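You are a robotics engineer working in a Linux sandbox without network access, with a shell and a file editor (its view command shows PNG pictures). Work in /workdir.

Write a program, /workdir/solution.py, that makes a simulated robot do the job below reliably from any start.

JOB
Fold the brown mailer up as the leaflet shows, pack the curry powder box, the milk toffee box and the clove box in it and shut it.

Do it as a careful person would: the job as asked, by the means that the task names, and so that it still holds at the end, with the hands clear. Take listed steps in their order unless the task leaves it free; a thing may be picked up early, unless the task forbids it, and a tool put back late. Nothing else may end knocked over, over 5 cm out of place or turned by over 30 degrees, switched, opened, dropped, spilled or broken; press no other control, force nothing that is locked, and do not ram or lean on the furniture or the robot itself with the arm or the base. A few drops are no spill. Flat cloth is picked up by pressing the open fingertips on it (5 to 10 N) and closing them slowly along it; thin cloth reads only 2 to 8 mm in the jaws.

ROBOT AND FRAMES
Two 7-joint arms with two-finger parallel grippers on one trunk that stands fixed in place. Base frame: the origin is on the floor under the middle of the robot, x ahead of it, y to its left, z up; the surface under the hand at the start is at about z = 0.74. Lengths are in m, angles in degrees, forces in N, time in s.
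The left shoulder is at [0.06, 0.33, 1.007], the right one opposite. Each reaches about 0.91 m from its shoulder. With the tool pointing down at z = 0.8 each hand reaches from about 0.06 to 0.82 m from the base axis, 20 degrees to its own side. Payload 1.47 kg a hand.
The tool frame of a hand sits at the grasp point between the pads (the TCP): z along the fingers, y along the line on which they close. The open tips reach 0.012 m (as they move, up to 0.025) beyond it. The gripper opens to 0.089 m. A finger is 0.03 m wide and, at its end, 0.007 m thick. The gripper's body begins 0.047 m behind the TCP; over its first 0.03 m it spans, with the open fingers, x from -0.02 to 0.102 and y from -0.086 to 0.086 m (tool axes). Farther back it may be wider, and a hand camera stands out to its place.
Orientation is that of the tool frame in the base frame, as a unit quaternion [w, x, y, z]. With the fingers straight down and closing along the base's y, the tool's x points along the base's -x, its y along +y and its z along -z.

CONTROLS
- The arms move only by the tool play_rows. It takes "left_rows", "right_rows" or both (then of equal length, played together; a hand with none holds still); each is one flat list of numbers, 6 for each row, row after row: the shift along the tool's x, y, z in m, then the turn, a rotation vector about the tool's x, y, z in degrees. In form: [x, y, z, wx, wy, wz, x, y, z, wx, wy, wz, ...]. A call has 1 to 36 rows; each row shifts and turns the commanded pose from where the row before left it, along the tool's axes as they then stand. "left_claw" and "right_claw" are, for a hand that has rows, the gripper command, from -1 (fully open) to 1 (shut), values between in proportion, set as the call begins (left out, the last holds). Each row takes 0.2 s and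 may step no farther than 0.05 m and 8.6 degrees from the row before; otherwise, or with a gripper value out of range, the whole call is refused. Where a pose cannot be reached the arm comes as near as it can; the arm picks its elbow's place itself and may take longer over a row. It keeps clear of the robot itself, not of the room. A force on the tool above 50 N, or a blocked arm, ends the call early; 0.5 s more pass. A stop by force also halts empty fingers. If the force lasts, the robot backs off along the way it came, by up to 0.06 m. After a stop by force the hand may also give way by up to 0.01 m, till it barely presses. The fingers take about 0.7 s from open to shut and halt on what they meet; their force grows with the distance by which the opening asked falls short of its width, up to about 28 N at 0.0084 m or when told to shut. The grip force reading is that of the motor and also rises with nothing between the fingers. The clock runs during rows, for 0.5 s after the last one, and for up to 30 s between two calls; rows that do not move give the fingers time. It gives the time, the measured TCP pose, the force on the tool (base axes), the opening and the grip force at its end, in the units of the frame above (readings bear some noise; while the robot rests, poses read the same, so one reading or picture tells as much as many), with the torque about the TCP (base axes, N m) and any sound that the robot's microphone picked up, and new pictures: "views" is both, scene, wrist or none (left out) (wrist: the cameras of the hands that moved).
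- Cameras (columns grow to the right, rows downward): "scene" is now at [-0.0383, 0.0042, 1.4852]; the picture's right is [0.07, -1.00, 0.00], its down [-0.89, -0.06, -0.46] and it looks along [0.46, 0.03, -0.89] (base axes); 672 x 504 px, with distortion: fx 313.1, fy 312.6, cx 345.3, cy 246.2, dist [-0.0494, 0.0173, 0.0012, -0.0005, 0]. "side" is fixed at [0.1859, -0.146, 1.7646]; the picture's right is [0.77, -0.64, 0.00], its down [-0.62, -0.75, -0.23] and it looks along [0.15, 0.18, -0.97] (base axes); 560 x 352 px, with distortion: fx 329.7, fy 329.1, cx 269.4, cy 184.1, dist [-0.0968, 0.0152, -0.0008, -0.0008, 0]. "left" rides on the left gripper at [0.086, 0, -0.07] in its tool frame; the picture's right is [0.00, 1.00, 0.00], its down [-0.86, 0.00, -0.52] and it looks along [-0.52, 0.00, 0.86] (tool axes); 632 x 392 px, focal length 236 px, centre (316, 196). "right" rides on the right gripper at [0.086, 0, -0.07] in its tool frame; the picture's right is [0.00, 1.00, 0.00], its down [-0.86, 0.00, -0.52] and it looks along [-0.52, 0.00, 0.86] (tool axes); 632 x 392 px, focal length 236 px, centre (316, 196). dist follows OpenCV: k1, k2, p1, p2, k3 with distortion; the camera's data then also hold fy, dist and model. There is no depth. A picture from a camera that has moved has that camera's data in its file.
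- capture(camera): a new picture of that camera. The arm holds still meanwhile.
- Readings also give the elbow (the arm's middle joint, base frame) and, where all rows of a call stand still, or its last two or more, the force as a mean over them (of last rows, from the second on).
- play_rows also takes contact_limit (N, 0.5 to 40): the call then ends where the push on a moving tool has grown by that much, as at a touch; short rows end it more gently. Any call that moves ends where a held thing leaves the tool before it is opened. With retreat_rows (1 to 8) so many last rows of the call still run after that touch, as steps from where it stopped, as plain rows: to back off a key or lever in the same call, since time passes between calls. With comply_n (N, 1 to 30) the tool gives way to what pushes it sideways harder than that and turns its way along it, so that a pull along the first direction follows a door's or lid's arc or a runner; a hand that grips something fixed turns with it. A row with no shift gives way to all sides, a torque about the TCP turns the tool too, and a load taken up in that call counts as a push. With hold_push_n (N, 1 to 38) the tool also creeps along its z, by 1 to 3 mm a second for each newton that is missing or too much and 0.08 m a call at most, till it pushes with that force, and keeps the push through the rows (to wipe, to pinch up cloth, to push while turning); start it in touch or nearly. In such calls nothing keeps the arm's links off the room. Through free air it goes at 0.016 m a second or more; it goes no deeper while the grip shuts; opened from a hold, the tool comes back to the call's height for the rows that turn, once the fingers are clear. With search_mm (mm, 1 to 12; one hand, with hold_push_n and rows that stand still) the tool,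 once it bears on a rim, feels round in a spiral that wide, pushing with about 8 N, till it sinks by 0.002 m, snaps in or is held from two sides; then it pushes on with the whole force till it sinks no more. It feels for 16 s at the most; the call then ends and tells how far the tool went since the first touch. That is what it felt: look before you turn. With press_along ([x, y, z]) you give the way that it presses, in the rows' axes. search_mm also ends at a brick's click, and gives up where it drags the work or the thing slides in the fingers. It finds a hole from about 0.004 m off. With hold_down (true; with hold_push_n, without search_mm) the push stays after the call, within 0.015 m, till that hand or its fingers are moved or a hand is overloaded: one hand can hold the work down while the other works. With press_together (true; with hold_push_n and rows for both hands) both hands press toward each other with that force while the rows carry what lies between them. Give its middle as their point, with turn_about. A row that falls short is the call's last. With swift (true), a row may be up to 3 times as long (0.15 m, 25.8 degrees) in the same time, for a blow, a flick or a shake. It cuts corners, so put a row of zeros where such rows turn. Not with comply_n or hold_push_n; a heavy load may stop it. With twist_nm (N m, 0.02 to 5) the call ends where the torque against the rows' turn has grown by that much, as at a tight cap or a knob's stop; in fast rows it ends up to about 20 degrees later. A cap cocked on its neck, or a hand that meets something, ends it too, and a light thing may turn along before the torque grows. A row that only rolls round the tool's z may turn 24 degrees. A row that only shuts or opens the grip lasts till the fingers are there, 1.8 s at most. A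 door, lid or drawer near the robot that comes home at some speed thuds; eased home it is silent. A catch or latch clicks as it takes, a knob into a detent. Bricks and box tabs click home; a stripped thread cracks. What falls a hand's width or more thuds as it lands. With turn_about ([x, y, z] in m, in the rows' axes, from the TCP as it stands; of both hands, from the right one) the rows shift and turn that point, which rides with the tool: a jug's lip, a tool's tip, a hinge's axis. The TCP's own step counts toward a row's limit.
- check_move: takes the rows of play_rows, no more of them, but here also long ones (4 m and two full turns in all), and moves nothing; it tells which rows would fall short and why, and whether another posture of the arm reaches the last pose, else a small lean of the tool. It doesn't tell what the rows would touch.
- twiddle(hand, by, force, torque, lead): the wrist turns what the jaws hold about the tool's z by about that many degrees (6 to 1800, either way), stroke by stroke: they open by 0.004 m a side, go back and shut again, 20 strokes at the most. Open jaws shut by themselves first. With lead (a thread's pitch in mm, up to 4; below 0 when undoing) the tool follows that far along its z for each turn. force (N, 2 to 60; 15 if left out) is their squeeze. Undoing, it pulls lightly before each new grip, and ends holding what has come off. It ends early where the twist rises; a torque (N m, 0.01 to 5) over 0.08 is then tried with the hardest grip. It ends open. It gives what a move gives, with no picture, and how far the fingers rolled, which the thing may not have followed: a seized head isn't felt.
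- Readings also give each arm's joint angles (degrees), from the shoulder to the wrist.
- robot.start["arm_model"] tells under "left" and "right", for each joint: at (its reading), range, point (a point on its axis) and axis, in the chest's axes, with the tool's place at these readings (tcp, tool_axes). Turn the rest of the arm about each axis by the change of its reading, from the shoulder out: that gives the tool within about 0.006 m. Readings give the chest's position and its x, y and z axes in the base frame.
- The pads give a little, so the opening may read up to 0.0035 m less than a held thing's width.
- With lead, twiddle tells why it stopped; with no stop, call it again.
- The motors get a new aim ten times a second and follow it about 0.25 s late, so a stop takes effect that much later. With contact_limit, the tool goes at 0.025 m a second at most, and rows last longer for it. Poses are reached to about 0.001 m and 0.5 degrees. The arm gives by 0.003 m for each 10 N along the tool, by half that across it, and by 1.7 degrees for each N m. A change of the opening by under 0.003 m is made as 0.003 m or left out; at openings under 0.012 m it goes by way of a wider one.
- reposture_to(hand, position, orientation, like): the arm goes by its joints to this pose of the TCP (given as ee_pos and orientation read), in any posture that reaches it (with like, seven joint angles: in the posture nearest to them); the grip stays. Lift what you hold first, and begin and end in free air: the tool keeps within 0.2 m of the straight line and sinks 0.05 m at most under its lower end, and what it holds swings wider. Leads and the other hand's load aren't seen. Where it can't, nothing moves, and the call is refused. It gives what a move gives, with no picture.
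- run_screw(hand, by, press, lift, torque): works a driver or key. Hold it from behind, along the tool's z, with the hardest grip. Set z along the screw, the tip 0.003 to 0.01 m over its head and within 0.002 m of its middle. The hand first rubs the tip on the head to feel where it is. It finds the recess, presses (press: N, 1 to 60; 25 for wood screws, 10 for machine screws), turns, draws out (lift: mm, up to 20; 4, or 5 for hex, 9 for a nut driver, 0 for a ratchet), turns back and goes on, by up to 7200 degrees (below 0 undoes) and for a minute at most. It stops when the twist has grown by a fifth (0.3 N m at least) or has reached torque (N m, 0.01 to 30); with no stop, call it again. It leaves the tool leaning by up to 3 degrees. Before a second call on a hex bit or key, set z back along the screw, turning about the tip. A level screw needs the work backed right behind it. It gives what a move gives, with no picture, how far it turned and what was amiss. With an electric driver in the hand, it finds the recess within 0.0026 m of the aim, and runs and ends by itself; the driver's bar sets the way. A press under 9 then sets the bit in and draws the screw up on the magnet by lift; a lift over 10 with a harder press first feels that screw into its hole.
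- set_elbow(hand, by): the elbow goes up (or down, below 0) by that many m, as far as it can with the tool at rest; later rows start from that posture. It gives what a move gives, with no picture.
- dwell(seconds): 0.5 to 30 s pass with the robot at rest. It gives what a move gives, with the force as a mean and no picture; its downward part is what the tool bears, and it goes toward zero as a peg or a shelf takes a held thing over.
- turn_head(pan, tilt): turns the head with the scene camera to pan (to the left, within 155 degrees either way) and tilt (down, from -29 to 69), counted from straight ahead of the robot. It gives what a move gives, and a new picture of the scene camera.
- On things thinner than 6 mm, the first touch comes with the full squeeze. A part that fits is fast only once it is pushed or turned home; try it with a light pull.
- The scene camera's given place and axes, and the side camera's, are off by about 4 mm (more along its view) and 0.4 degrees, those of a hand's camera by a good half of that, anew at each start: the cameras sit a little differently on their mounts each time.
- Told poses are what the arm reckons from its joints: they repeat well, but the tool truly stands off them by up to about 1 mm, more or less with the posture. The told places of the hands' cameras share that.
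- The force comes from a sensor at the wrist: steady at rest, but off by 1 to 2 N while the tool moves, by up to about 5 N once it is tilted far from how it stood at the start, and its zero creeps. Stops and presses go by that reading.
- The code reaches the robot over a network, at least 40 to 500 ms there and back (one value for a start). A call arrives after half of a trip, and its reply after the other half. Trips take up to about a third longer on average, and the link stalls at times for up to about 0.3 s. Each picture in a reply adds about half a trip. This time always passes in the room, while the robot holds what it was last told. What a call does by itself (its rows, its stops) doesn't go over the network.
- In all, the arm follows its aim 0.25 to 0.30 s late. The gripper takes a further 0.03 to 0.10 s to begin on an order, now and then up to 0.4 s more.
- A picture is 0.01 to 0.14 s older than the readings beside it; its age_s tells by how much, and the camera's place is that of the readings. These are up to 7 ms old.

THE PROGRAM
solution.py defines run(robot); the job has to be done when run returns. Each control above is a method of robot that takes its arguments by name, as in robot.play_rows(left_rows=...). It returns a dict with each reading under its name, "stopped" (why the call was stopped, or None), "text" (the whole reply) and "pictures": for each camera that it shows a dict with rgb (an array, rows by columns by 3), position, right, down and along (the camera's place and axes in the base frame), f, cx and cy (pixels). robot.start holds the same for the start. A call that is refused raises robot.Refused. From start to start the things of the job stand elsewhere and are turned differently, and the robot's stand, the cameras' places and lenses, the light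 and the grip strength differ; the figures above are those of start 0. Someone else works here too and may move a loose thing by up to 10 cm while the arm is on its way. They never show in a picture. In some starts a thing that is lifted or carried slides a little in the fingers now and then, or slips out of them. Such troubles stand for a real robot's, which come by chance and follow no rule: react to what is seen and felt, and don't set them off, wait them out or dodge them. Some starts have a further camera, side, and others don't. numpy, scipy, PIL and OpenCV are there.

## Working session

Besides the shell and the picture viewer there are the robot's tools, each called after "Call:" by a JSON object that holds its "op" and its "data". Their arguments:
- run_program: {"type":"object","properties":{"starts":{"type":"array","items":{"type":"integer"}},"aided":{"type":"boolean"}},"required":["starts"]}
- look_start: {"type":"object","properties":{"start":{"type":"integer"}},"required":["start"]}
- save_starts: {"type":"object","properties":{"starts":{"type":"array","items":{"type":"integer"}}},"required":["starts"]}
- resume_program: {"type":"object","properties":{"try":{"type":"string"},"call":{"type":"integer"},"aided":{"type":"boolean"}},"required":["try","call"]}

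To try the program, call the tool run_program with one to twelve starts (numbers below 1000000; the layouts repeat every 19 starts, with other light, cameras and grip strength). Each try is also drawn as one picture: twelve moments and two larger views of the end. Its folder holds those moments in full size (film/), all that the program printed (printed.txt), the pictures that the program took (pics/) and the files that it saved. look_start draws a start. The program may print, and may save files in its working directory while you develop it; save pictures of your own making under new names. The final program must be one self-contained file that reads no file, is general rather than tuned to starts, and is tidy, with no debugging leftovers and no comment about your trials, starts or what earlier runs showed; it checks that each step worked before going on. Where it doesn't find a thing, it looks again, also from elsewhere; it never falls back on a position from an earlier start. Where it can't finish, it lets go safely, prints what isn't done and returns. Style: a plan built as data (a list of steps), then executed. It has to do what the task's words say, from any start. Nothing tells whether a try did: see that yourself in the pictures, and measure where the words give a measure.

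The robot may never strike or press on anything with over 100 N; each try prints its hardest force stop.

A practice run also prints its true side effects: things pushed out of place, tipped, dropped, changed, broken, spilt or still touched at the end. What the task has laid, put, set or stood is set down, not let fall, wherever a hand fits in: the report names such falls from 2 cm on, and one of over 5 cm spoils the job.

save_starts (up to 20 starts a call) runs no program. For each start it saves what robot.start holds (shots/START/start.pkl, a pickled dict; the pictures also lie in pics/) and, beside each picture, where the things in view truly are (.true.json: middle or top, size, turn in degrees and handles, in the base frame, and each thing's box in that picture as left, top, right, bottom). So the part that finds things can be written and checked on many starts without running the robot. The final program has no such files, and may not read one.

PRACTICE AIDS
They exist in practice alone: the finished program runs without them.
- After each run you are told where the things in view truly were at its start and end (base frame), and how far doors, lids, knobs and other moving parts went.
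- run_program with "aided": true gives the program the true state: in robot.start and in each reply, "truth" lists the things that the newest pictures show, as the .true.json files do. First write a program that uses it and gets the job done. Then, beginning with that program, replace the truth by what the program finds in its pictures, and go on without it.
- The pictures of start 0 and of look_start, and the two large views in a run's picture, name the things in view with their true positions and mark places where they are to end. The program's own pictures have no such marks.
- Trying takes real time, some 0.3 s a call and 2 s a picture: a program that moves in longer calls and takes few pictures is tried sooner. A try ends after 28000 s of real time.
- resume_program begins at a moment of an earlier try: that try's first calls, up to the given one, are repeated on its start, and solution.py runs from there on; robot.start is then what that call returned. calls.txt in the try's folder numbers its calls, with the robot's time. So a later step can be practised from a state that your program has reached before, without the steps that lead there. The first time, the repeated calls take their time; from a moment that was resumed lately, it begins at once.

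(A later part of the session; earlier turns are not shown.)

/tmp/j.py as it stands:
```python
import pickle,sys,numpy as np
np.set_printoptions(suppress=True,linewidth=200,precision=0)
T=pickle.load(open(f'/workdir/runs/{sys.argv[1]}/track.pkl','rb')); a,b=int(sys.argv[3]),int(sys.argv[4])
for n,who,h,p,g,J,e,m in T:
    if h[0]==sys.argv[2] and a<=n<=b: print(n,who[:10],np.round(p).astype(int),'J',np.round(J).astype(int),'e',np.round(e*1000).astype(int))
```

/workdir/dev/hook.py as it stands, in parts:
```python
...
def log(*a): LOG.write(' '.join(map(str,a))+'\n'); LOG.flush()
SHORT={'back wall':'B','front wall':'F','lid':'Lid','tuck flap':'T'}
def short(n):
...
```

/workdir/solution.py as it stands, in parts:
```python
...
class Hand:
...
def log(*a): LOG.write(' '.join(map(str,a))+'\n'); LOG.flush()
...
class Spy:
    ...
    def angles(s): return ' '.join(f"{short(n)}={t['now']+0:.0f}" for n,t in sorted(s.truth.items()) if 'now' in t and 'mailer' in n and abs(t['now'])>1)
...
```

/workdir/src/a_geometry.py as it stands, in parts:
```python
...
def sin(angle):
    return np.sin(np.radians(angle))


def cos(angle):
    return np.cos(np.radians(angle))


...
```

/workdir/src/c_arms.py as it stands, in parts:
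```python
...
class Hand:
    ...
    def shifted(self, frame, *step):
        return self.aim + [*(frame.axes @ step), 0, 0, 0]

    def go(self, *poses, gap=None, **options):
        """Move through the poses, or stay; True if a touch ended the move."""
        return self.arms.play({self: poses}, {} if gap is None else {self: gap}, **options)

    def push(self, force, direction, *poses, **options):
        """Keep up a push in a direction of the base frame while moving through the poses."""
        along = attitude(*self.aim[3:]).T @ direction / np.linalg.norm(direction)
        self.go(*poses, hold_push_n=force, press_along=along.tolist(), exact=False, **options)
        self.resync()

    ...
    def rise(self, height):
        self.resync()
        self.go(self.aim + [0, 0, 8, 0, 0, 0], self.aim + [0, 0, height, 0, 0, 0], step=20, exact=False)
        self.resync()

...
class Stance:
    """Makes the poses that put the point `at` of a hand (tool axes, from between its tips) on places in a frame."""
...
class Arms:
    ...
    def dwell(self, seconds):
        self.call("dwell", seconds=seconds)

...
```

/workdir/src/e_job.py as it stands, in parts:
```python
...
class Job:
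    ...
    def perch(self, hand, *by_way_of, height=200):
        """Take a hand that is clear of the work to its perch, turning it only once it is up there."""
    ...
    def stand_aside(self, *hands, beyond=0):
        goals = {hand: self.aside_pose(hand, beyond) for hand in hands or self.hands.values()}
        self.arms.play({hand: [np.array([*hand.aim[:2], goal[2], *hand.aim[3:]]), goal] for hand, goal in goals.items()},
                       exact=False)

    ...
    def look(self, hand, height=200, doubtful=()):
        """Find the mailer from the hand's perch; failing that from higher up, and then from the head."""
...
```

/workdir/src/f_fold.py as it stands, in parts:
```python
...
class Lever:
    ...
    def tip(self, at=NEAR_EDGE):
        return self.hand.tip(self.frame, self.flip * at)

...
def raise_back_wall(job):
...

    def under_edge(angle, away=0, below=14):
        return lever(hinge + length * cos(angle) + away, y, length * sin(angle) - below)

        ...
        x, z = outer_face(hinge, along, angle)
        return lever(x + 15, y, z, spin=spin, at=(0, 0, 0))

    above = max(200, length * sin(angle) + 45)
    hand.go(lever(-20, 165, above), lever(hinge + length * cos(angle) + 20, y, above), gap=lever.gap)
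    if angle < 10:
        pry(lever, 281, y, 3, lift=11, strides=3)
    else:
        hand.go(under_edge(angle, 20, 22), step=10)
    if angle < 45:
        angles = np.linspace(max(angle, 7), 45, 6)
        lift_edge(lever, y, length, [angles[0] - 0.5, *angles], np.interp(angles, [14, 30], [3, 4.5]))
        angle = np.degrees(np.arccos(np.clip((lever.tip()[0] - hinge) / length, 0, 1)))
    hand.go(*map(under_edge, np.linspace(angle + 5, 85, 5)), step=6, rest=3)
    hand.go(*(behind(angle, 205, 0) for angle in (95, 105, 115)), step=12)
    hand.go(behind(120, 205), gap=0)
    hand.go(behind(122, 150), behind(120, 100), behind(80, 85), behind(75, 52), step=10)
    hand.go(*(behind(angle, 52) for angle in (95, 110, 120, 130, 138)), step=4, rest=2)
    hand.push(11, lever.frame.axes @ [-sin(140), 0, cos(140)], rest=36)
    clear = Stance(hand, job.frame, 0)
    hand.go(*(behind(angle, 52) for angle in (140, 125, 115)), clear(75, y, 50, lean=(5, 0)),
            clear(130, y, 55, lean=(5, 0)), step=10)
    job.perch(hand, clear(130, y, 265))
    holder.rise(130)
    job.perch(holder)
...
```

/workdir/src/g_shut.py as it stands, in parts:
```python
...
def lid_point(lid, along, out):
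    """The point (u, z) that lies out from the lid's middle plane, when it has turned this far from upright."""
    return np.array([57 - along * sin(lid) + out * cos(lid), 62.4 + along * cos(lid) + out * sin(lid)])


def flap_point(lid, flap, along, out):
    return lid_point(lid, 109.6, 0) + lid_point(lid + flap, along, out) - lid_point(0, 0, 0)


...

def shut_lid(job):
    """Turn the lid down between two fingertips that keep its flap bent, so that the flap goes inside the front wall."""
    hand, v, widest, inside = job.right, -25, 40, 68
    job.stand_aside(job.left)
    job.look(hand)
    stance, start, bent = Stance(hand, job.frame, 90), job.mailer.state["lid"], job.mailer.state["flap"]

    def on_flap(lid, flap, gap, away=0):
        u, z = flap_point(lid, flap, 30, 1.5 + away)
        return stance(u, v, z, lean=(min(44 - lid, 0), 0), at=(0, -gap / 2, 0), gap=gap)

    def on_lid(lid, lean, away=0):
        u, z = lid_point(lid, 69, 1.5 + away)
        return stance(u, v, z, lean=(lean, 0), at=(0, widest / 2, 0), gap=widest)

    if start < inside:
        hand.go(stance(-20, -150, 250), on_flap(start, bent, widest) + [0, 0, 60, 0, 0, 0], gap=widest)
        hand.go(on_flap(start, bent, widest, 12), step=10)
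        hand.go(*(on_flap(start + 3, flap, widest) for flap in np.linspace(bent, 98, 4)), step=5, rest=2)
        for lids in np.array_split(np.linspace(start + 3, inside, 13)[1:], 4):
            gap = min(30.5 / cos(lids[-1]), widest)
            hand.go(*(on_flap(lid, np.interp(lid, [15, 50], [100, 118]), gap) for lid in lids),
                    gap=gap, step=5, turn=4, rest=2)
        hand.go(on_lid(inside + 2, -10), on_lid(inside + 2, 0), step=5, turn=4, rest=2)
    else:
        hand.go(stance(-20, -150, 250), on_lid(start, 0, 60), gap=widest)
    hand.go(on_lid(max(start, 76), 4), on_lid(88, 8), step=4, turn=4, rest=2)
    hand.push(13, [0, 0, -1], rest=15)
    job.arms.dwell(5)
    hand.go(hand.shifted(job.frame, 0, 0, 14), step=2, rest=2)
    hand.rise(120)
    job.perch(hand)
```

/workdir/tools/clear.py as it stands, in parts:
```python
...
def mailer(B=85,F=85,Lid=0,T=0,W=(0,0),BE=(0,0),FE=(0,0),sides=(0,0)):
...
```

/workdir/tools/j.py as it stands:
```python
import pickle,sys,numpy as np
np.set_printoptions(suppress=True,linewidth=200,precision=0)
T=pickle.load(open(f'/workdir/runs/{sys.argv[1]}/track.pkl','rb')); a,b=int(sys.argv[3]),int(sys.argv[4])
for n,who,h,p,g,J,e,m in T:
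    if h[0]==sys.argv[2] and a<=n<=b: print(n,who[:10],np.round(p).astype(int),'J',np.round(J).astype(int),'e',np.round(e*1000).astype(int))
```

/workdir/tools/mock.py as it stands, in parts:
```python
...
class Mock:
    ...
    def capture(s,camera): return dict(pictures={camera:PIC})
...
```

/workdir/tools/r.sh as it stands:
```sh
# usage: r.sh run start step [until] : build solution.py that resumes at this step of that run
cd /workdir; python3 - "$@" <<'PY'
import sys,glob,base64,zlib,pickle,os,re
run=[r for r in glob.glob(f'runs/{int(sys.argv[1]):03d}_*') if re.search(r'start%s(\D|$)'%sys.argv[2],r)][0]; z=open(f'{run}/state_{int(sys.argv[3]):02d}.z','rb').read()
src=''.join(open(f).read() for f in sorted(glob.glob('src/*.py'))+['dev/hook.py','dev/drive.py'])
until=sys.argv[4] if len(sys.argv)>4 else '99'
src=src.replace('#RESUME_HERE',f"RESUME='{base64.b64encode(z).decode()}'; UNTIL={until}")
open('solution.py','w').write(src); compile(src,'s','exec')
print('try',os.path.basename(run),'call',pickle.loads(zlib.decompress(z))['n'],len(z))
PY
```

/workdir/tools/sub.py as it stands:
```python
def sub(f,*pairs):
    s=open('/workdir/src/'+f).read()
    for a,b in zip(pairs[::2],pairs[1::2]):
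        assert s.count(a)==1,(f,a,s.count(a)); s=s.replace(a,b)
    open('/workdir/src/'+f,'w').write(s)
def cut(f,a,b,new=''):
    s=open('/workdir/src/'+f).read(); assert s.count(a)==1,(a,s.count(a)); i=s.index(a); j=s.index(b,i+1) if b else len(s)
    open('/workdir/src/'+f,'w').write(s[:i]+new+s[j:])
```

```bash
cd /workdir && cat dev/drive.py | head -5; cat > dev/trace.py <<'EOF'

_go=Hand.go
def traced(self,*poses,**k):
    f=sys._getframe(1)
    if f.f_code.co_name in TRACE and self.name==TRACE[f.f_code.co_name] and poses and not k.get('touch'):
        for p in poses:
            _go(self,p,**k); self.arms.robot.capture(camera=TRACE_CAM); log('      T',f.f_lineno,self.arms.robot.angles())
        return False
    return _go(self,*poses,**k)
Hand.go=traced
TRACE={'raise_back_wall':'left'}; TRACE_CAM='right'
EOF
sh tools/r.sh 61 29 2 3; sed -i "s/TRACE_CAM='right'/TRACE_CAM='scene'/" dev/trace.py; cat dev/trace.py >> solution.py
```

```text
import base64, zlib, traceback
RESUME=None; UNTIL=99
#RESUME_HERE
_locate=Job.locate; _fitted=Job.fitted; _best=Table.best_place; _gauge=Job.gauge; _paths=Arms.paths; _choose=choose_grasp
def print(*a): log('!!',*[str(x)[:170] for x in a], '@',SPY.n, ' '.join(f'{f.name}:{f.lineno}' for f in traceback.extract_tb(sys.exc_info()[2])[1:5]))
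try 061_start29 call 67 2969
```

Call:
{"op": "resume_program", "data": {"try": "061_start29", "call": 67, "aided": true}}

```text
start 29: the program ran to its end; ended at 333 s after 103 calls; force stops 0; side effects: none; picture: runs/062_start29/film.png
truly, at the start (base frame, m): brown mailer middle [0.397, 0.142, 0.741], turned -60.0 degrees; curry powder box middle [0.383, -0.155, 0.75], turned 84.0 degrees; brown mailer inside top [0.4, 0.144, 0.743], turned -60.0 degrees; milk toffee box middle [0.517, -0.117, 0.749], turned 173.0 degrees; clove box middle [0.527, -0.213, 0.749], turned -154.0 degrees; brown mailer back wall middle [0.473, 0.186, 0.741], turned to -0.0 degrees (shut 90.0, open 0.0); brown mailer right back ear middle [0.53, 0.083, 0.741], turned to 0.0 degrees (shut 90.0, open 0.0); brown mailer right outer wall middle [0.46, 0.033, 0.741], turned to -0.0 degrees (shut 90.0, open 0.0); brown mailer front wall middle [0.322, 0.099, 0.741], turned to 0.0 degrees (shut 90.0, open 0.0); brown mailer right inner wall middle [0.494, -0.026, 0.741], turned to 0.0 degrees (shut 90.0, open 0.0); brown mailer right wall top middle [0.477, 0.003, 0.741], turned to 0.0 degrees (shut 90.0, open 0.0); brown mailer lid middle [0.546, 0.228, 0.741], turned to -0.0 degrees (shut 90.0, open 0.0); cup lid middle [0.535, -0.372, 0.746], turned 90.0 degrees; brown mailer right front ear middle [0.381, -0.002, 0.741], turned to -0.0 degrees (shut 90.0, open 0.0); brown mailer right lid wing middle [0.6, 0.136, 0.741], turned to 0.0 degrees (shut 90.0, open 0.0); brown mailer left back ear middle [0.413, 0.287, 0.741], turned to 0.0 degrees (shut 90.0, open 0.0)
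truly, at the end (base frame, m): brown mailer middle [0.336, 0.2, 0.741], turned -89.0 degrees; curry powder box middle [0.383, -0.155, 0.75], turned 84.0 degrees; brown mailer inside top [0.34, 0.2, 0.743], turned -89.0 degrees; milk toffee box middle [0.517, -0.117, 0.749], turned 173.0 degrees; clove box middle [0.527, -0.213, 0.749], turned -154.0 degrees; brown mailer left lid wing middle [0.4, 0.308, 0.858], turned to 0.0 degrees (shut 90.0, open 0.0); brown mailer right lid wing middle [0.403, 0.094, 0.858], turned to 0.1 degrees (shut 90.0, open 0.0); brown mailer tuck flap middle [0.407, 0.201, 0.939], turned to 1.2 degrees (shut 90.0, open 0.0); brown mailer right front ear middle [0.275, 0.082, 0.77], turned to -6.4 degrees (shut 90.0, open 0.0); brown mailer lid middle [0.402, 0.201, 0.857], turned to 1.4 degrees (shut 90.0, open 0.0); brown mailer left front ear middle [0.272, 0.317, 0.77], turned to -6.4 degrees (shut 90.0, open 0.0); brown mailer left back ear middle [0.397, 0.318, 0.77], turned to -8.2 degrees (shut 90.0, open 0.0); brown mailer right back ear middle [0.4, 0.084, 0.77], turned to -8.2 degrees (shut 90.0, open 0.0); brown mailer left wall top middle [0.334, 0.36, 0.742], turned to -0.0 degrees (shut 90.0, open 0.0); brown mailer right wall top middle [0.338, 0.04, 0.742], turned to -0.8 degrees (shut 90.0, open 0.0); brown mailer left outer wall middle [0.334, 0.327, 0.742], turned to 0.0 degrees (shut 90.0, open 0.0)
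truly, parts that move: brown mailer back wall turns from 90 (shut) to 0 (open) degrees: -0 at the start, -0.1 to 146.5 on the way, 84.7 at the end; brown mailer right back ear turns from 90 (shut) to 0 (open) degrees: 0 at the start, -23.2 to 0.1 on the way, -8.2 at the end; brown mailer right outer wall turns from 90 (shut) to 0 (open) degrees: -0 at the start, -2.1 to 0.4 on the way, 0.1 at the end; brown mailer front wall turns from 90 (shut) to 0 (open) degrees: 0 at the start, 0 to 143 on the way, 83.7 at the end; brown mailer right inner wall turns from 90 (shut) to 0 (open) degrees: 0 at the start, 0 to 1.7 on the way, 0.7 at the end; brown mailer right wall top turns from 90 (shut) to 0 (open) degrees: 0 at the start, -1.1 to 0 on the way, -0.8 at the end; brown mailer lid turns from 90 (shut) to 0 (open) degrees: -0 at the start, -0.1 to 13.9 on the way, 1.4 at the end; brown mailer right front ear turns from 90 (shut) to 0 (open) degrees: -0 at the start, -18.2 to -0 on the way, -6.4 at the end
```

```bash
cd /workdir && awk '/lift_edge/{p=1} p' runs/062_start29/log.txt | grep -v "lift_edge\|perch" | sed 's/[lr][A-Z][A-Za-z]*=[-0-9]* *//g; s/ F=8[0-9]//; s/raise_back_wall//' | paste - - | cut -c1-120 | tr -s ' \t' | head -26; python3 tools/j.py 062_start29 l 122 160 | cut -c1-110 | sed -n '1p;4,12p'; for r in runs/061_* runs/059_*; do awk '/^== 3/{exit} /GAUGE..back wall/{print}' $r/log.txt | grep -o "'back wall': [0-9]*\|Lid=[0-9]*" | tr '\n' ' ' | sed "s/'back wall': //"; echo -n '| '; done
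```

```text
123 traced [ 428  166  976 -180    0    1] J [  99  -35  -64  127  -32   73 -129] e [ 131  471 1259]
129 traced [ 324  165  953 -180    0    0] J [  88  -47  -47  146  -34   74 -117] e [  92  521 1233]
131 traced [307 165 943   0   0   0] J [ 49 -34 -14 151  -9  63  42] e [ -12  431 1278]
133 traced [330 165 893   0   0   0] J [ 48 -25 -17 153  -9  52  39] e [  17  400 1293]
135 traced [360 166 852   0   0   0] J [ 48 -15 -20 152  -8  42  35] e [  56  361 1303]
137 traced [425 165 848   0   0   0] J [ 47  -2 -23 141  -2  41  26] e [ 100  317 1302]
139 traced [423 166 814   0   0   0] J [ 47   3 -22 143   1  35  24] e [ 117  299 1298]
141 traced [406 165 818   0   0   0] J [ 47  -1 -22 146  -1  35  26] e [ 104  311 1301]
143 traced [392 165 816   0   0   0] J [ 47  -3 -21 148  -2  34  28] e [  97  318 1302]
145 traced [384 165 813   0   0   0] J [ 47  -4 -21 150  -3  33  29] e [  94  321 1303]
| | | | | | | | | | | | | | | | | | | | | | | | 
```

```bash
cd /workdir && grep -A1 " traced" runs/062_start29/log.txt | grep -v "^--" | tail -n +17| sed 's/[lr][A-Z][A-Za-z]*=[-0-9]* *//g; s/ F=8[0-9]//; s/traced//' | paste - - | tr -s ' \t' | cut -c1-110 | head -24; for r in runs/061_* runs/059_*; do grep -m1 "GAUGE..'back wall" $r/log.txt | grep -o "'back wall': [0-9]*\|Lid=[0-9]*" | tr '\n' ' ' | sed "s/'back wall': //"; echo -n '| '; done
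```

```text
88 r[-10.3 -163.1 46.4] F[0.1 -0.3 0. ] 	89 r[-10.2 -162.9 19.7] F[0.2 -0.2 0. ] 
90 r[-10. -162.4 9.1] F[-0.1 -0.3 0.8] TOUCH 	91 r[-8.7 -161.9 7.8] F[-5.7 -2.9 25.6] 
92 l[-20.2 150.3 320. ] F[0.7 -0.1 -0.2] g0.0 (31) 	93 l[-20.5 149.5 199.6] F[0.6 0. -0.1] (31) 
 >> 94 l [338.5 200.3 -0.1] err [ 0.7 1.3 -0.1] sup 0.93 [0.2 0.3 0.1] 	95 l[-5.2 164.9 199.9] F[0.5 -0.2 -0.3
 T 1078 	97 l[313.7 -33.8 199.3] F[0.5 -0.3 -0.2] g40.0 (30) 
 T 1078 	99 l[304.1 -35.9 31.6] F[0.8 0. 0.1] g40.0 (30) 
100 l[304.9 -36.7 6.1] F[0.5 -0.1 -0.3] (30) 	101 l[304.4 -37. -0.1] F[0.6 -0.1 -0.2] (30) TOUCH 
102 l[304.8 -35. 0.5] F[0.5 0. -0.2] (30) 	103 l[297.8 -36. 1. ] F[1.3 0.1 -0.3] (30) TOUCH 
104 l[297.6 -35.1 0.5] F[2.2 -0.6 -0.4] (30) 	105 l[296.7 -33.9 5.8] F[2.8 -0.6 -0.5] (30) 
106 l[295.9 -36. 5.8] F[2.6 1. -0.5] (30) 	107 l[294.5 -33.9 6.2] F[3.3 -1.6 -0.7] (30) 
108 l[293.6 -34.6 1.7] F[3.2 0.9 -0.6] (30) 	109 l[293.4 -34.9 3. ] F[3.5 0.8 -0.5] (30) 
110 l[289.1 -35.6 31.6] F[1.9 0.5 -1. ] (30) 	111 l[281.1 -35.5 60. ] F[2.2 -0.3 -1. ] (30) 
112 l[270.1 -35.3 86.3] F[1.7 0. -1.3] (30) 	113 l[256.4 -35. 112.1] F[2.2 0.2 -1. ] (30) 
114 l[241.2 -35.3 133.8] F[2.3 0.1 -0.7] (30) 	115 l[228.4 -35.9 146.5] F[3.9 -1.5 1.2] (30) 
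 T 1087 B=34 Lid=14 T=4	117 l[198. -34.8 171.3] F[2.6 -1.2 0.5] (30) 
 T 1087 B=44 Lid=14 T=5	119 l[164.3 -34.8 190.7] F[1.7 0.2 -0.6] (30) 
 T 1087 B=55 Lid=13 T=5	121 l[128. -34.9 203.9] F[1.7 -0.2 -0.3] (30) 
 T 1087 B=65 Lid=12 T=5	123 l[89.3 -34.6 211.5] F[1.5 0.2 -0.7] (30) 
 T 1087 B=77 Lid=11 T=4	125 l[54. -35.4 206.4] F[1.8 -0.4 0. ] (30) 
 T 1088 B=87 Lid=10 T=4	127 l[18.9 -35.6 199.6] F[1.4 0.6 0.3] (30) 
 T 1088 B=98 Lid=9 T=3	129 l[-14.9 -35.6 188.5] F[1.8 0.1 -0.4] (29) 
 T 1088 B=108 Lid=9 T=3	131 l[-31.5 -35.2 178.5] F[1.5 0.2 -0.4] g0.0 (29) 
 T 1089 B=116 Lid=6 T=2	133 l[-8.3 -35.1 127.9] F[1.6 0.2 -0.2] (30) 
 T 1090 B=118 Lid=6 T=1	135 l[21.2 -34.6 87.5] F[1.4 0.1 0.9] (30) 
85 Lid=1 | 85 Lid=1 | 85 Lid=1 | 85 Lid=1 | 85 Lid=1 | 85 Lid=1 | 85 Lid=1 | 95 Lid=18 | 85 Lid=1 | 85 Lid=1 | 85 Lid=1 | 85 Lid=1 | 90 Lid=1 | 85 Lid=1 | 85 Lid=1 | 0 | 85 Lid=1 | 90 Lid=5 | 85 Lid=4 | 85 Lid=1 | 85 Lid=1 | 85 Lid=1 | 85 Lid=1 | 85 Lid=1 | 
```

```bash
cd /workdir && grep -A1 "^1[3-6][0-9] traced" runs/062_start29/log.txt | grep -v "^--" | sed 's/[lr][A-Z][A-Za-z]*=[-0-9]* *//g; s/ F=8[0-9]//; s/traced//' | tr -s ' \t' | tr '\n' ' ' | sed 's/ \(1[3-6][0-9] l\)/\n\1/g' | cut -c1-100 | sed -n '3,16p'; python3 tools/j.py 061_start29 l 112 118 | cut -c1-110; grep "^11[3-8] " runs/061_start29/calls.txt; grep "^11[0-9] " runs/061_start30/calls.txt | head -0
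```

```text
135 l[21.2 -34.6 87.5] F[1.4 0.1 0.9] (30)   T 1090 B=119 Lid=5 T=1
137 l[86.4 -35. 82.8] F[1.3 0.3 -0.4] (30)   T 1090 B=95 Lid=3 T=1
139 l[84.9 -34.4 49.1] F[1.3 0.2 -0.1] (30)   T 1090 B=98 Lid=3 T=1
141 l[67.1 -35.3 53.3] F[1.5 0.2 -0.5] (30)   T 1091 B=104 Lid=3 T=1
143 l[54.2 -35.5 51. ] F[3.1 0.5 -0.4] (30)   T 1091 B=109 Lid=2 T=1
145 l[46. -34.8 47.8] F[3.5 -0.7 -0. ] (30)   T 1091 B=119 Lid=2 T=1
147 l[37.9 -35.3 42.4] F[3.1 1.1 0.5] (30)   T 1091 B=129 Lid=2 T=1
149 l[33.6 -35.4 38.8] F[4.3 0. 1.8] (30)   T 1091 B=136 Lid=2 T=1
151 l[27.1 -35.6 30.9] F[6.2 2.4 7.5] (30) 
152 l[28. -35.6 32.3] F[3.1 -0.4 3.3] (30)   T 1094 B=145 Lid=2 T=1
154 l[37.1 -34.4 40. ] F[1.7 1. 0.5] (30)   T 1094 B=132 Lid=2 T=1
156 l[49.8 -34.6 48.7] F[1.4 0.5 0.3] (29)   T 1094 B=114 Lid=2 T=1
158 l[74.6 -35.1 49.8] F[0.8 0.2 -0.2] (30)   T 1094 B=98 Lid=2 T=1
160 l[129.7 -34.7 54.6] F[0.9 0. -0.3] (30)   T 1094 B=85 Lid=1 T=1
112 raise_back [ 428  161  975 -180    0    0] J [ 101  -34  -65  127  -32   73 -128] e [ 135  465 1261]
113 raise_back [ 323  162  954 -180    0    0] J [  90  -47  -47  145  -34   74 -116] e [  97  520 1233]
114 raise_back [307 161 945   0   0   0] J [ 49 -34 -13 150  -8  64  42] e [  -9  428 1279]
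115 raise_back [423 162 815   0   1   0] J [ 46   3 -22 142   2  36  24] e [ 117  297 1297]
116 raise_back [371 161 803   0   0   0] J [ 48  -4 -19 152  -3  32  30] e [  94  319 1303]
117 raise_back [366 162 797   0   0   0] J [ 48  -3 -19 153  -2  30  30] e [  94  318 1302]
118 raise_back [466 162 814   0   5   0] J [ 42  12 -20 129   9  45  15] e [ 155  269 1283]
113 258.1 s play_rows
114 263.4 s play_rows
115 268.7 s play_rows
116 273.2 s play_rows
117 281.1 s play_rows
118 284.4 s play_rows
```

```bash
cd /workdir && cat > /tmp/e3.py <<'EOF'
exec(open('tools/sub.py').read())
sub('f_fold.py','''    def under_edge(angle, away=0, below=14):
''','''    def under_edge(angle, below, away=0):
''','hand.go(under_edge(angle, 20, 22), step=10)','hand.go(under_edge(angle, 22, 20), step=10)',
'''    if angle < 45:
        angles''','''    below = 14
    if angle < 45:
        angles''','''        angle = np.degrees(np.arccos(np.clip((lever.tip()[0] - hinge) / length, 0, 1)))
    hand.go(*map(under_edge, np.linspace(angle + 5, 85, 5)), step=6, rest=3)
''','''        angle = np.degrees(np.arccos(np.clip((lever.tip()[0] - hinge) / length, 0, 1)))
        below = length * sin(angle) - lever.tip()[2]
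    angles = np.linspace(angle + 5, 85, 7)
    hand.go(*map(under_edge, angles, np.interp(angles, [65, 85], [below, 14])), step=6, rest=3)
''')
cut('g_shut.py','def shut_lid(job):',None,'''def shut_lid(job):
    """Turn the lid down, pinch its flap well under it between two fingertips, and take the flap inside the front wall."""
    hand, v, pinching, inside = job.right, -25, 52, 71
    job.stand_aside(job.left)
    job.look(hand)
    stance, start, bent = Stance(hand, job.frame, 90), job.mailer.state["lid"], job.mailer.state["flap"]

    def span(lid, flap):
        """The opening and the lean with which one fingertip lies on the flap and the other on the lid."""
        slant = min(lid, np.interp(flap, [94, 122], [pinching, 42]))
        return (30 * sin(flap) + 1.5) / cos(slant), slant - lid

    def on_flap(lid, flap, gap, away=0):
        u, z = flap_point(lid, flap, 30, 1.5 + away)
        return stance(u, v, z, lean=(span(lid, flap)[1], 0), at=(0, -gap / 2, 0), gap=gap)

    def on_lid(lid, lean):
        u, z = lid_point(lid, 69, 1.5)
        return stance(u, v, z, lean=(lean, 0), at=(0, 23, 0), gap=46)

    hand.go(stance(-20, -150, 250), on_flap(start, bent, 44) + [0, 0, 60, 0, 0, 0], gap=44)
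    hand.go(on_flap(start, bent, 44, 12), step=10)
    hand.go(*(on_flap(start + 3, flap, 44) for flap in np.linspace(bent, 94, 4)), step=5, rest=2)
    strokes = [[(lid, 94) for lid in lids] for lids in np.array_split(np.linspace(start + 3, pinching, 11)[1:], 5)]
    strokes += [[(pinching, flap)] for flap in (103, 112, 122)] + [[(lid, 122) for lid in (58, 64, inside)]]
    for stroke in strokes:
        gap = span(*stroke[-1])[0]
        hand.go(*(on_flap(lid, flap, gap) for lid, flap in stroke), gap=gap, step=5, turn=4, rest=2)
    hand.go(on_lid(inside + 2, -15), gap=46, step=5, turn=4, rest=2)
    hand.go(on_lid(inside + 2, 0), on_lid(77, 4), on_lid(88, 8), step=4, turn=4, rest=2)
    hand.push(12, [0, 0, -1], rest=15)
    job.arms.dwell(5)
    hand.go(hand.shifted(job.frame, 0, 0, 14), step=2, rest=2)
    hand.rise(120)
    job.perch(hand)


''')
EOF
python3 /tmp/e3.py; for s in 26 33; do n=$(grep -m1 "^!! fold the left" runs/061_start$s/log.txt | grep -o "@ [0-9]*" | cut -c3-); grep -B3 -m1 "^!! fold the left" runs/061_start$s/log.txt | cut -c1-170 | head -3; python3 tools/j.py 061_start$s l $((n-4)) $n | cut -c1-120; awk '/^== 4/{p=1} /^== 5/{p=0} p' runs/061_start$s/log.txt | grep "PLACE\|GAUGE" | cut -c1-110; done
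```

```text
190 fold_ear l[91.5 194.1 147.3] F[-0.2 2.5 2. ] g0.0 (26)  
191 fold_ear l[90.8 155.7 41.1] F[-0. 2.5 2. ] (25)  
192 fold_ear l[103.5 144.9 23.4] F[8.6 24.1 15.4] ERR[14 17 7 1 -2 -1] J[114 -52 -119 144 -21 -4 -2] (25)  
190 fold_ear [524 255 904  -3 -20  41] J [ 85 -51 -90 143 -19  23   2] e [  93  562 1191]
191 fold_ear [518 217 798  -3 -20  41] J [ 106  -52 -113  145  -22    3   -2] e [ 172  551 1172]
192 fold_ear [528 204 780  -2 -23  40] J [ 114  -52 -119  144  -21   -4   -2] e [ 201  537 1168]
   PLACE [415.9  58.1  -7.7] -> None crowding [0.] [1.5] depth [170.4]
   GAUGE {'back wall': 80} B=79 F=81 lBE=-4 lFE=-7 T=1
   GAUGE {'left back ear': 0} B=79 F=81 lBE=-4 lFE=-7 T=1
   GAUGE {'left front ear': 0} B=79 F=81 lBE=-4 lFE=-7 T=1
   PLACE [409.6  46.7  -8.1] -> [417.6  62.7  -8. ] crowding [0.] [12.2] depth [172.2]
   GAUGE {'back wall': 80} lBE=78 lFE=83 rBE=77 rFE=80 T=1
   GAUGE {'left back ear': 80} lBE=78 lFE=83 rBE=77 rFE=80 T=1
   GAUGE {'left front ear': 80} lBE=78 lFE=83 rBE=77 rFE=80 T=1
197 fold_ear l[93.1 194.4 145.4] F[-0.8 -0.3 -0.1] g0.0 (24)  
198 fold_ear l[90.9 154.9 41.4] F[-1. -0.3 0.1] (24)  
199 fold_ear l[98.9 145.7 24.1] F[9.5 21.3 12.4] ERR[10 18 8 1 -2 -1] J[76 -66 -110 142 -38 28 -12] (25)  
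197 fold_ear [485 416 902  -7 -18  43] J [ 66 -66 -90 133 -26  51 -12] e [   2  596 1128]
198 fold_ear [475 378 798  -6 -18  43] J [  73  -67 -106  140  -35   35  -13] e [  28  609 1107]
199 fold_ear [480 367 781  -5 -20  41] J [  76  -66 -110  142  -38   28  -12] e [  42  610 1108]
   PLACE [360.1 223.9 -11.5] -> None crowding [28.7] [1.] depth [99.6]
   GAUGE {'back wall': 85} B=84 F=79 lBE=-3 T=1
   GAUGE {'left back ear': 0} B=84 F=79 lBE=-3 T=1
   GAUGE {'left front ear': 0} B=84 F=79 lBE=-3 T=1
   PLACE [361.8 223.3 -11.6] -> None crowding [28.7] [1.] depth [101.4]
   GAUGE {'back wall': 80} lBE=78 lFE=82 rBE=76 rFE=79 T=1
   GAUGE {'left back ear': 80} lBE=78 lFE=82 rBE=76 rFE=79 T=1
   GAUGE {'left front ear': 80} lBE=78 lFE=82 rBE=76 rFE=79 T=1
```

```bash
cd /workdir && ls && wc -l src/*.py && ls runs | tail -30
```

```text
__pycache__
dev
pics
runs
shots
solution.py
src
start0
tools
  156 src/a_geometry.py
  237 src/b_vision.py
  210 src/c_arms.py
  117 src/d_table.py
  183 src/e_job.py
  380 src/f_fold.py
  232 src/g_shut.py
   76 src/h_check.py
   79 src/i_plan.py
 1670 total
058_start3
058_start4
058_start5
058_start7
059_start0
059_start12
059_start13
059_start15
059_start17
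059_start18
059_start2
059_start3
059_start4
059_start6
059_start8
059_start9
060_start2
061_start19
061_start20
061_start21
061_start22
061_start24
061_start25
061_start26
061_start29
061_start30
061_start33
061_start35
061_start37
062_start29
```

```bash
cd /workdir && cat src/f_fold.py
```

```text
# ---------------------------------------------------------------- folding the tray

NEAR_EDGE = (-15, 0, 0)
CAMERA_EDGE = (15, 0, 0)
EAR_IN = 55
FINGER = np.array([(x, y * half, z) for x in (-15, 15) for y in (-1, 1) for half, z in ((6.5, 0), (12, -10))])


class Lever:
    """A hand at work on one wall: x points out from the floor's middle and y along the crease."""

    def __init__(self, hand, frame, heading, turn, gap):
        self.hand, self.frame, self.turn, self.gap = hand, frame.turned(heading), turn, gap
        self.flip = np.array([cos(turn), cos(turn), 1])
        self.inward = -self.frame.axes[:, 0]

    def __call__(self, x, y, z, lean=(0, 0), spin=0, at=NEAR_EDGE):
        return Stance(self.hand, self.frame, self.turn + spin, lean, self.flip * at, self.gap)(x, y, z)

    def tip(self, at=NEAR_EDGE):
        return self.hand.tip(self.frame, self.flip * at)

    def force(self):
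        return self.hand.force(self.frame)


def outer_face(hinge, along, angle):
    """The point (x, z) on the outside of a wall that stands at this angle."""
    return np.array([hinge + along * cos(angle) + 1.5 * sin(angle), 1.5 + along * sin(angle) - 1.5 * cos(angle)])


def pin(hand, stance, u, v, force):
    """Set the fingertips on the card and leave them pressing."""
    hand.go(stance(u, v, 40), step=25)
    hand.go(stance(u, v, 13), step=10)
    if not hand.go(stance(u, v, -4), step=3, touch=3):
        raise Snag("there is no card under the holding hand")
    hand.bear_down(force, rest=6)


def pry(lever, edge, y, force, lift, strides):
    """Walk two fingers in turn up the cut edge of flat card, pressing on it, until both are under it."""
    hand, half = lever.hand, lever.gap / 2 + 3.5

    def corner(finger):
        return -15, finger * half, 0

    def on(finger, x, z, roll, spin):
        return lever(x, y - finger * half, z, (0, roll * finger), -spin * finger, corner(finger))

    hand.go(on(1, edge + 8, 32, 0, 4), gap=lever.gap, rest=1, step=25)
    hand.go(on(1, edge + 8, 6, 0, 4), step=5, guard=4)
    on_table = hand.go(on(1, edge + 8, -2.5, 0, 4), step=3, touch=2, exact=False)
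    low = lever.tip(corner(1))[2] + 0.6 if on_table else 0.8
    hand.go(on(1, edge + 7, low, 0, 4))
    if not hand.go(on(1, edge - 8, low, 0, 4), step=2, touch=2):
        raise Snag("the card's edge was not felt")
    hand.push(force, lever.inward, rest=4)
    roll, finger = np.degrees(np.arcsin(lift / (lever.gap + 10))), 1
    for _ in range(strides):
        x = lever.tip(corner(finger))[0]
        hand.push(force, lever.inward, on(finger, x, low + lift, roll, 4), on(finger, x, low + lift, roll, 0),
                  on(-finger, x, low + 0.3, -roll, 4), step=1, turn=1.5)
        finger = -finger
    x = lever.tip(corner(finger))[0]
    hand.push(force, lever.inward, on(finger, x, low + 1, 0, 4), on(finger, x, low + 1, 0, 0), step=1.5, turn=2)


def lift_edge(lever, y, length, angles, forces):
    """Raise the edge that leans on the fingers through these angles about its crease, keeping a light push on it."""
    for before, angle, force in zip(angles, angles[1:], forces):
        x, z = lever.tip()[::2] + outer_face(0, length, angle) - outer_face(0, length, before)
        lever.hand.push(force, lever.inward, lever(x, y, z), step=1 + length / 120)


def raise_front_wall(job):
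    holder, hand, y = job.left, job.right, 42
    job.look(hand)
    stance = Stance(holder, job.frame, 0, (8, 35))
    job.perch(holder)
    holder.go(stance(32, 120, 200, lean=(0, 0)), stance(32, 20, 100))
    job.arms.call("set_elbow", hand=holder.name, by=0.1)
    pin(holder, stance, 28, 20, 26)
    job.confirm(hand)
    lever = Lever(hand, job.frame, 180, 0, 40)
    hand.go(lever(125, 130, 130), lever(125, y, 60), gap=lever.gap)
    pry(lever, 117, y, 6, lift=6, strides=3)
    lift_edge(lever, y, 60.5, (15, 30, 45, 58), (5, 5, 5))

    def against(angle):
        x, z = outer_face(52, 52, angle)
        return lever(x, y, z)

    hand.go(lever(outer_face(52, 60.5, 70)[0], y, 46), *map(against, range(90, 151, 10)), step=5, rest=2)
    job.arms.dwell(6)
    hand.go(*map(against, range(140, 89, -10)), lever(85, y, 50), lever(90, y, 75), step=8)
    job.perch(hand, lever(90, 140, 100))
    holder.rise(100)
    job.perch(holder)


def footprint(job):
    """The zones that the mailer itself takes up on the table."""
    zones = []
    for corners in job.mailer.corners().values():
        low, high = job.frame.from_base(corners).min(0), job.frame.from_base(corners).max(0)
        if low[2] < 20 and min(high[:2] - low[:2]) > 20:
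            zones.append(Zone((low[0], high[0]), (low[1], high[1]), Table.HEIGHTS[0]))
    return zones


def make_room(job, needs):
    """Draw the mailer along by one of its walls if a piece of work needs it elsewhere."""
    for _ in range(3):
        job.update_boxes(job.look(job.right))
        goal = job.table.best_place(job.mailer.place, needs, footprint(job), job.boxes.values())
        if goal is None:
            return
        hand, other = (job.left, job.right) if job.mailer.state["left wall"] > 85 else (job.right, job.left)
        job.stand_aside(other, beyond=max(other.side * (goal - job.mailer.place)[1], 0))
        if hand is job.left:
            job.look(hand)
            u, lean = (-30, -14) if job.mailer.state["left wing"] else (-10, -10)
            grip = grip_side_wall(job, LEFT, u, 30, lean)
        else:
            grip = grip_front_wall(job)
        places = np.linspace(job.mailer.place, goal, 6)[1:]
        hand.go(*(grip(job.mailer.moved(place).frame) for place in places), step=10, turn=3, rest=2)
        job.mailer = job.mailer.moved(goal)
        hand.release(32)
        hand.rise(110)
        job.look(hand)
        if np.linalg.norm((job.mailer.place - goal) * [1, 1, 2]) < 15:
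            return


def grip_front_wall(job):
    """The right hand takes hold of the front wall. Gives the grip's pose for any frame."""
    hand = job.right

    def grip(frame, z=28):
        return Stance(hand, frame, 90, (0, -10))(-59, -40, z)

    hand.go(grip(job.frame, 160), grip(job.frame, 80), gap=34)
    hand.go(grip(job.frame), step=5, guard=4)
    grasp(hand, 1, 6)
    return grip


def grasp(hand, least, most, *poses):
    hand.go(*poses, gap=0, rest=5)
    if not least - 1 < hand.opening() < most:
        raise Snag(f"the {hand.name} fingers shut to {hand.opening():.0f} mm, not on what they should")


def raise_back_wall(job):
    """Lift the back wall by the far end of the lid, then crease it from behind."""
    holder, hand, y, hinge, length = job.right, job.left, -35, 55, 224.3
    job.look(holder)
    stance = Stance(holder, job.frame, -90, (0, -24), CAMERA_EDGE, gap=60)
    holder.go(stance(-10, -176, 200, lean=(0, 0)), stance(-10, -176, 130), gap=60)
    pin(holder, stance, -10, -176, 30)
    job.perch(hand)
    job.confirm(hand)
    lever, angle = Lever(hand, job.frame, 0, -180, 40), job.mailer.state["back wall"]

    def under_edge(angle, below, away=0):
        return lever(hinge + length * cos(angle) + away, y, length * sin(angle) - below)

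    def behind(angle, along, spin=180):
        x, z = outer_face(hinge, along, angle)
        return lever(x + 15, y, z, spin=spin, at=(0, 0, 0))

    above = max(200, length * sin(angle) + 45)
    hand.go(lever(-20, 165, above), lever(hinge + length * cos(angle) + 20, y, above), gap=lever.gap)
    if angle < 10:
        pry(lever, 281, y, 3, lift=11, strides=3)
    else:
        hand.go(under_edge(angle, 22, 20), step=10)
    below = 14
    if angle < 45:
        angles = np.linspace(max(angle, 7), 45, 6)
        lift_edge(lever, y, length, [angles[0] - 0.5, *angles], np.interp(angles, [14, 30], [3, 4.5]))
        angle = np.degrees(np.arccos(np.clip((lever.tip()[0] - hinge) / length, 0, 1)))
        below = length * sin(angle) - lever.tip()[2]
    angles = np.linspace(angle + 5, 85, 7)
    hand.go(*map(under_edge, angles, np.interp(angles, [65, 85], [below, 14])), step=6, rest=3)
    hand.go(*(behind(angle, 205, 0) for angle in (95, 105, 115)), step=12)
    hand.go(behind(120, 205), gap=0)
    hand.go(behind(122, 150), behind(120, 100), behind(80, 85), behind(75, 52), step=10)
    hand.go(*(behind(angle, 52) for angle in (95, 110, 120, 130, 138)), step=4, rest=2)
    hand.push(11, lever.frame.axes @ [-sin(140), 0, cos(140)], rest=36)
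    clear = Stance(hand, job.frame, 0)
    hand.go(*(behind(angle, 52) for angle in (140, 125, 115)), clear(75, y, 50, lean=(5, 0)),
            clear(130, y, 55, lean=(5, 0)), step=10)
    job.perch(hand, clear(130, y, 265))
    holder.rise(130)
    job.perch(holder)


def fold_ear(job, side, end):
    """Push an ear of the back wall (end 1) or the front wall (end -1) well past square, so that it stays in."""
    hand, angles = job.hands[side], [30, 40, 60, 90, 110, 130]

    def against(angle, away=0):
        if end < 0:
            azimuth, lean = (-135, (0, 8)) if side == LEFT else (-45, (-10, -10))
        else:
            azimuth = side * np.interp(angle, angles, [5, 15, 20, 30, 30, 30])
            lean = (np.interp(angle, angles, [-26, -24, -22, -20, -22, -16]),
                    side * np.interp(angle, angles, [38, 35, 35, 35, 38, 42]))
        corners = FINGER @ attitude(azimuth, *lean).T
        along = np.array([-end * sin(angle), side * cos(angle), 0])
        normal = np.array([end * cos(angle), side * sin(angle), 0])
        corner = corners[np.argmin(corners @ normal)]
        out = np.interp(angle, [60, 80], [45, 41]) if end > 0 else 39
        place = ([end * 57.5, side * 92.4, 7 - corners[:, 2].min()]
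                 + along * (out - 0.7 * corner @ along) + normal * (1.5 + away - corner @ normal))
        return Stance(hand, job.frame, azimuth, lean)(*place)

    ready = against(-12, 6)
    outside = [ready + [*(job.frame.axes @ [0, side * out, up]), 0, 0, 0] for out, up in ((70, 130), (30, 25))]
    hand.go(np.array([*job.perch_pose(hand)[:3], ready[3], 0, 0]), outside[0], gap=0)
    hand.go(outside[1], step=25)
    hand.go(ready, step=8)
    hand.go(*map(against, (0, 15, 30, 45, 60, 75, 90, 105, 120, 130, 138)), step=6, rest=2)
    job.arms.dwell(5)
    hand.go(*map(against, (125, 110, 95, 80)), against(68, 4), step=8)
    hand.go(hand.shifted(job.frame, -25 * (end > 0), 60 * side, 80), step=20)


def fold_ears(job, side):
    holder, hand = job.hands[-side], job.hands[side]
    job.look(holder)
    azimuth, lean, u, v = (-180, (-5, 4), -30, 40) if holder.side == LEFT else (-90, (-5, -12), -4, -55)
    stance = Stance(holder, job.frame, azimuth, lean, CAMERA_EDGE)
    job.perch(hand)
    holder.swing_round(stance(-40, 130 * holder.side, 200))
    holder.go(stance(u, v, 90))
    pin(holder, stance, u, v, 25)
    job.confirm(hand)
    for end, name in ((1, "back"), (-1, "front")):
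        if job.mailer.state[f"{hand.name} {name} ear"] < EAR_IN:
            fold_ear(job, side, end)
    job.perch(hand)
    holder.rise(80)
    job.perch(holder)


def hold_front_wall(job):
    """The right hand holds the front wall upright and the floor down."""
    hand = job.right
    stance = Stance(hand, job.frame, -90, (0, -6), CAMERA_EDGE)
    hand.brace()
    hand.go(stance(-60, -55, max(hand.tip(job.frame)[2], 100)), stance(-60, -55, 80), gap=34)
    hand.go(stance(-60, -55, 40), stance(-56.5, -55, 8), step=10)
    grasp(hand, 1, 6, stance(-56.5, -55, 6))
    hand.bear_down(22, rest=12)


def grip_side_wall(job, side, u, z, lean):
    """The hand of this side takes hold of its finished wall. Gives the grip's pose for any frame."""
    hand = job.hands[side]

    def grip(frame, height=z):
        return Stance(hand, frame, -180 * side, (lean, 0))(u, side * 92.3, height)

    hand.go(grip(job.frame, 130) + [*job.frame.axes @ [-20, 0, 0], 0, 0, 0], grip(job.frame, 80), gap=30)
    hand.go(grip(job.frame), step=10, guard=8)
    grasp(hand, 7, 13)
    return grip


def let_go_of_wall(job, hand):
    hand.release(30)
    hand.rise(100)


def lining_face(angle, along, wall):
    """The point (v, z) on the outside of the lining, when it has turned this far down from upright."""
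    return np.array([95.8 - 7 * sin(wall) - along * sin(angle) + 1.5 * cos(angle),
                     62.4 + 7 * cos(wall) + along * cos(angle) + 1.5 * sin(angle)])


def astride(job, side):
    """Makes poses of a hand over its side wall, from the place (v, z) of its inner finger and the opening."""
    stance = Stance(job.hands[side], job.frame, -180 * side, (-8, 0))
    return lambda v, z, gap=0: stance(-2, side * (v + gap / 2), z, gap=gap)


def lift_side_wall(job, side):
    """Raise a side wall and turn its lining over the ears until it lies level."""
    hand, over = job.hands[side], astride(job, side)
    lever = Lever(hand, job.frame, 90 * side, -180 * side, 52)
    hand.go(lever(170, 0, 200), lever(232, 0, 130), gap=lever.gap)
    pry(lever, 224.5, 0, 3.5, lift=9, strides=3)
    hinge = lever.tip()[0] - 124.5
    for angles in ((12, 14, 16, 18), (24, 30), (40, 50, 60, 68)):
        hand.go(*(lever(hinge + 126 * cos(angle), 0, 127 * sin(angle), at=(-15, 0, -21),
                        lean=(np.interp(angle, [10, 18, 40, 68], [0, 35, 35, 0]), 0)) for angle in angles),
                step=6, turn=5, rest=2)
    x, _, z = lever.tip()
    hand.go(*(Stance(hand, job.frame, -side * (90 + spin), (-8 * spin / 90, 0))(
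        -2, side * (x + 15 * cos(spin) + 12 * sin(spin)), z) for spin in range(0, 91, 15)), gap=0, step=8)
    hand.go(over(135, 95), over(116, 92), step=6)
    hand.go(*(over(*lining_face(angle, 21, max(angle - 12, angle / 2)) + [6.5, 1]) for angle in (15, 35, 55, 75, 90)),
            step=4, rest=2)


def lock_side_wall(job, side):
    """Straddle the wall, bring its lining down inside, squeeze it in and press its tabs into the floor."""
    hand, over, clicks = job.hands[side], astride(job, side), job.arms.clicks
    hand.go(over(70, 72), over(60, 76), step=4, rest=2)
    for gap in (14, 25, 36, 47, 56):
        hand.go(over(60 - 0.08 * gap, 76, gap), gap=gap, step=8)
    idle, out = hand.force(job.frame), 0

    def leaning():
        """How much farther out the wall stands, by its push on the outer finger."""
        return np.clip(0.4 * (side * (hand.force(job.frame) - idle)[1] - 1), 0, 3)

    hand.go(over(53, 66, 56), over(50, 57, 56), step=4, rest=2)
    for angle, along in ((115, 43), (130, 45), (143, 49), (153, 52), (160, 52)):
        v, z = lining_face(angle, along, 88) + [0, 1]
        hand.go(over(v + out, z, 99.5 - v), gap=99.5 - v, step=4, rest=2)
        out += leaning()
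    for gap in (23, 17, 11, 0, 0, 0, 0):
        z += np.clip(0.4 * (hand.force(job.frame)[2] + 1), 0, 3)
        hand.go(over(98 + out - max(gap, 10), z, max(gap, 10)), gap=gap, step=2, rest=3)
        out += leaning()
        if hand.opening() < 10.2:
            break
    hand.release(24)
    hand.go(over(80.3 + out, 85, 24), step=10, exact=False)
    hand.go(over(91.5 + out, 80), gap=0, rest=3)
    hand.go(over(91.5 + out, 58), step=3, touch=3)
    hand.push(24 if job.arms.clicks < clicks + 2 else 12, [0, 0, -1], rest=12)
    hand.rise(70)


def fold_left_wall(job):
    """The first side wall closes only while the front wall and the back wall are held upright."""
    holder, hand = job.right, job.left
    job.look(holder)
    job.perch(hand)
    holder.swing_round(Stance(holder, job.frame, -90)(-40, -130, 200))
    hold_front_wall(job)
    job.confirm(hand)
    lift_side_wall(job, LEFT)
    let_go_of_wall(job, holder)
    behind = Stance(holder, job.frame, -90, (0, -22))
    round_lid = [behind(-60, -70, 130), behind(-30, -160, 200), behind(165, -160, 200), behind(165, -55, 200)]
    holder.go(*round_lid, gap=0)
    holder.go(behind(47, -55, 200), step=10, rest=2)
    hand.go(astride(job, LEFT)(74, 64), step=2, rest=2)
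    holder.go(behind(110, -55, 200), step=15)
    holder.go(*reversed(round_lid))
    hold_front_wall(job)
    lock_side_wall(job, LEFT)
    job.perch(hand)
    let_go_of_wall(job, holder)
    job.perch(holder)


def fold_right_wall(job):
    holder, hand = job.left, job.right
    job.look(holder)
    holder.brace()
    grip_side_wall(job, LEFT, -4, 11, -10)
    holder.bear_down(20, rest=12)
    job.perch(hand)
    job.confirm(hand)
    lift_side_wall(job, RIGHT)
    hand.go(astride(job, RIGHT)(74, 64), step=2, rest=2)
    lock_side_wall(job, RIGHT)
    job.perch(hand)
    let_go_of_wall(job, holder)
    job.perch(holder)
```

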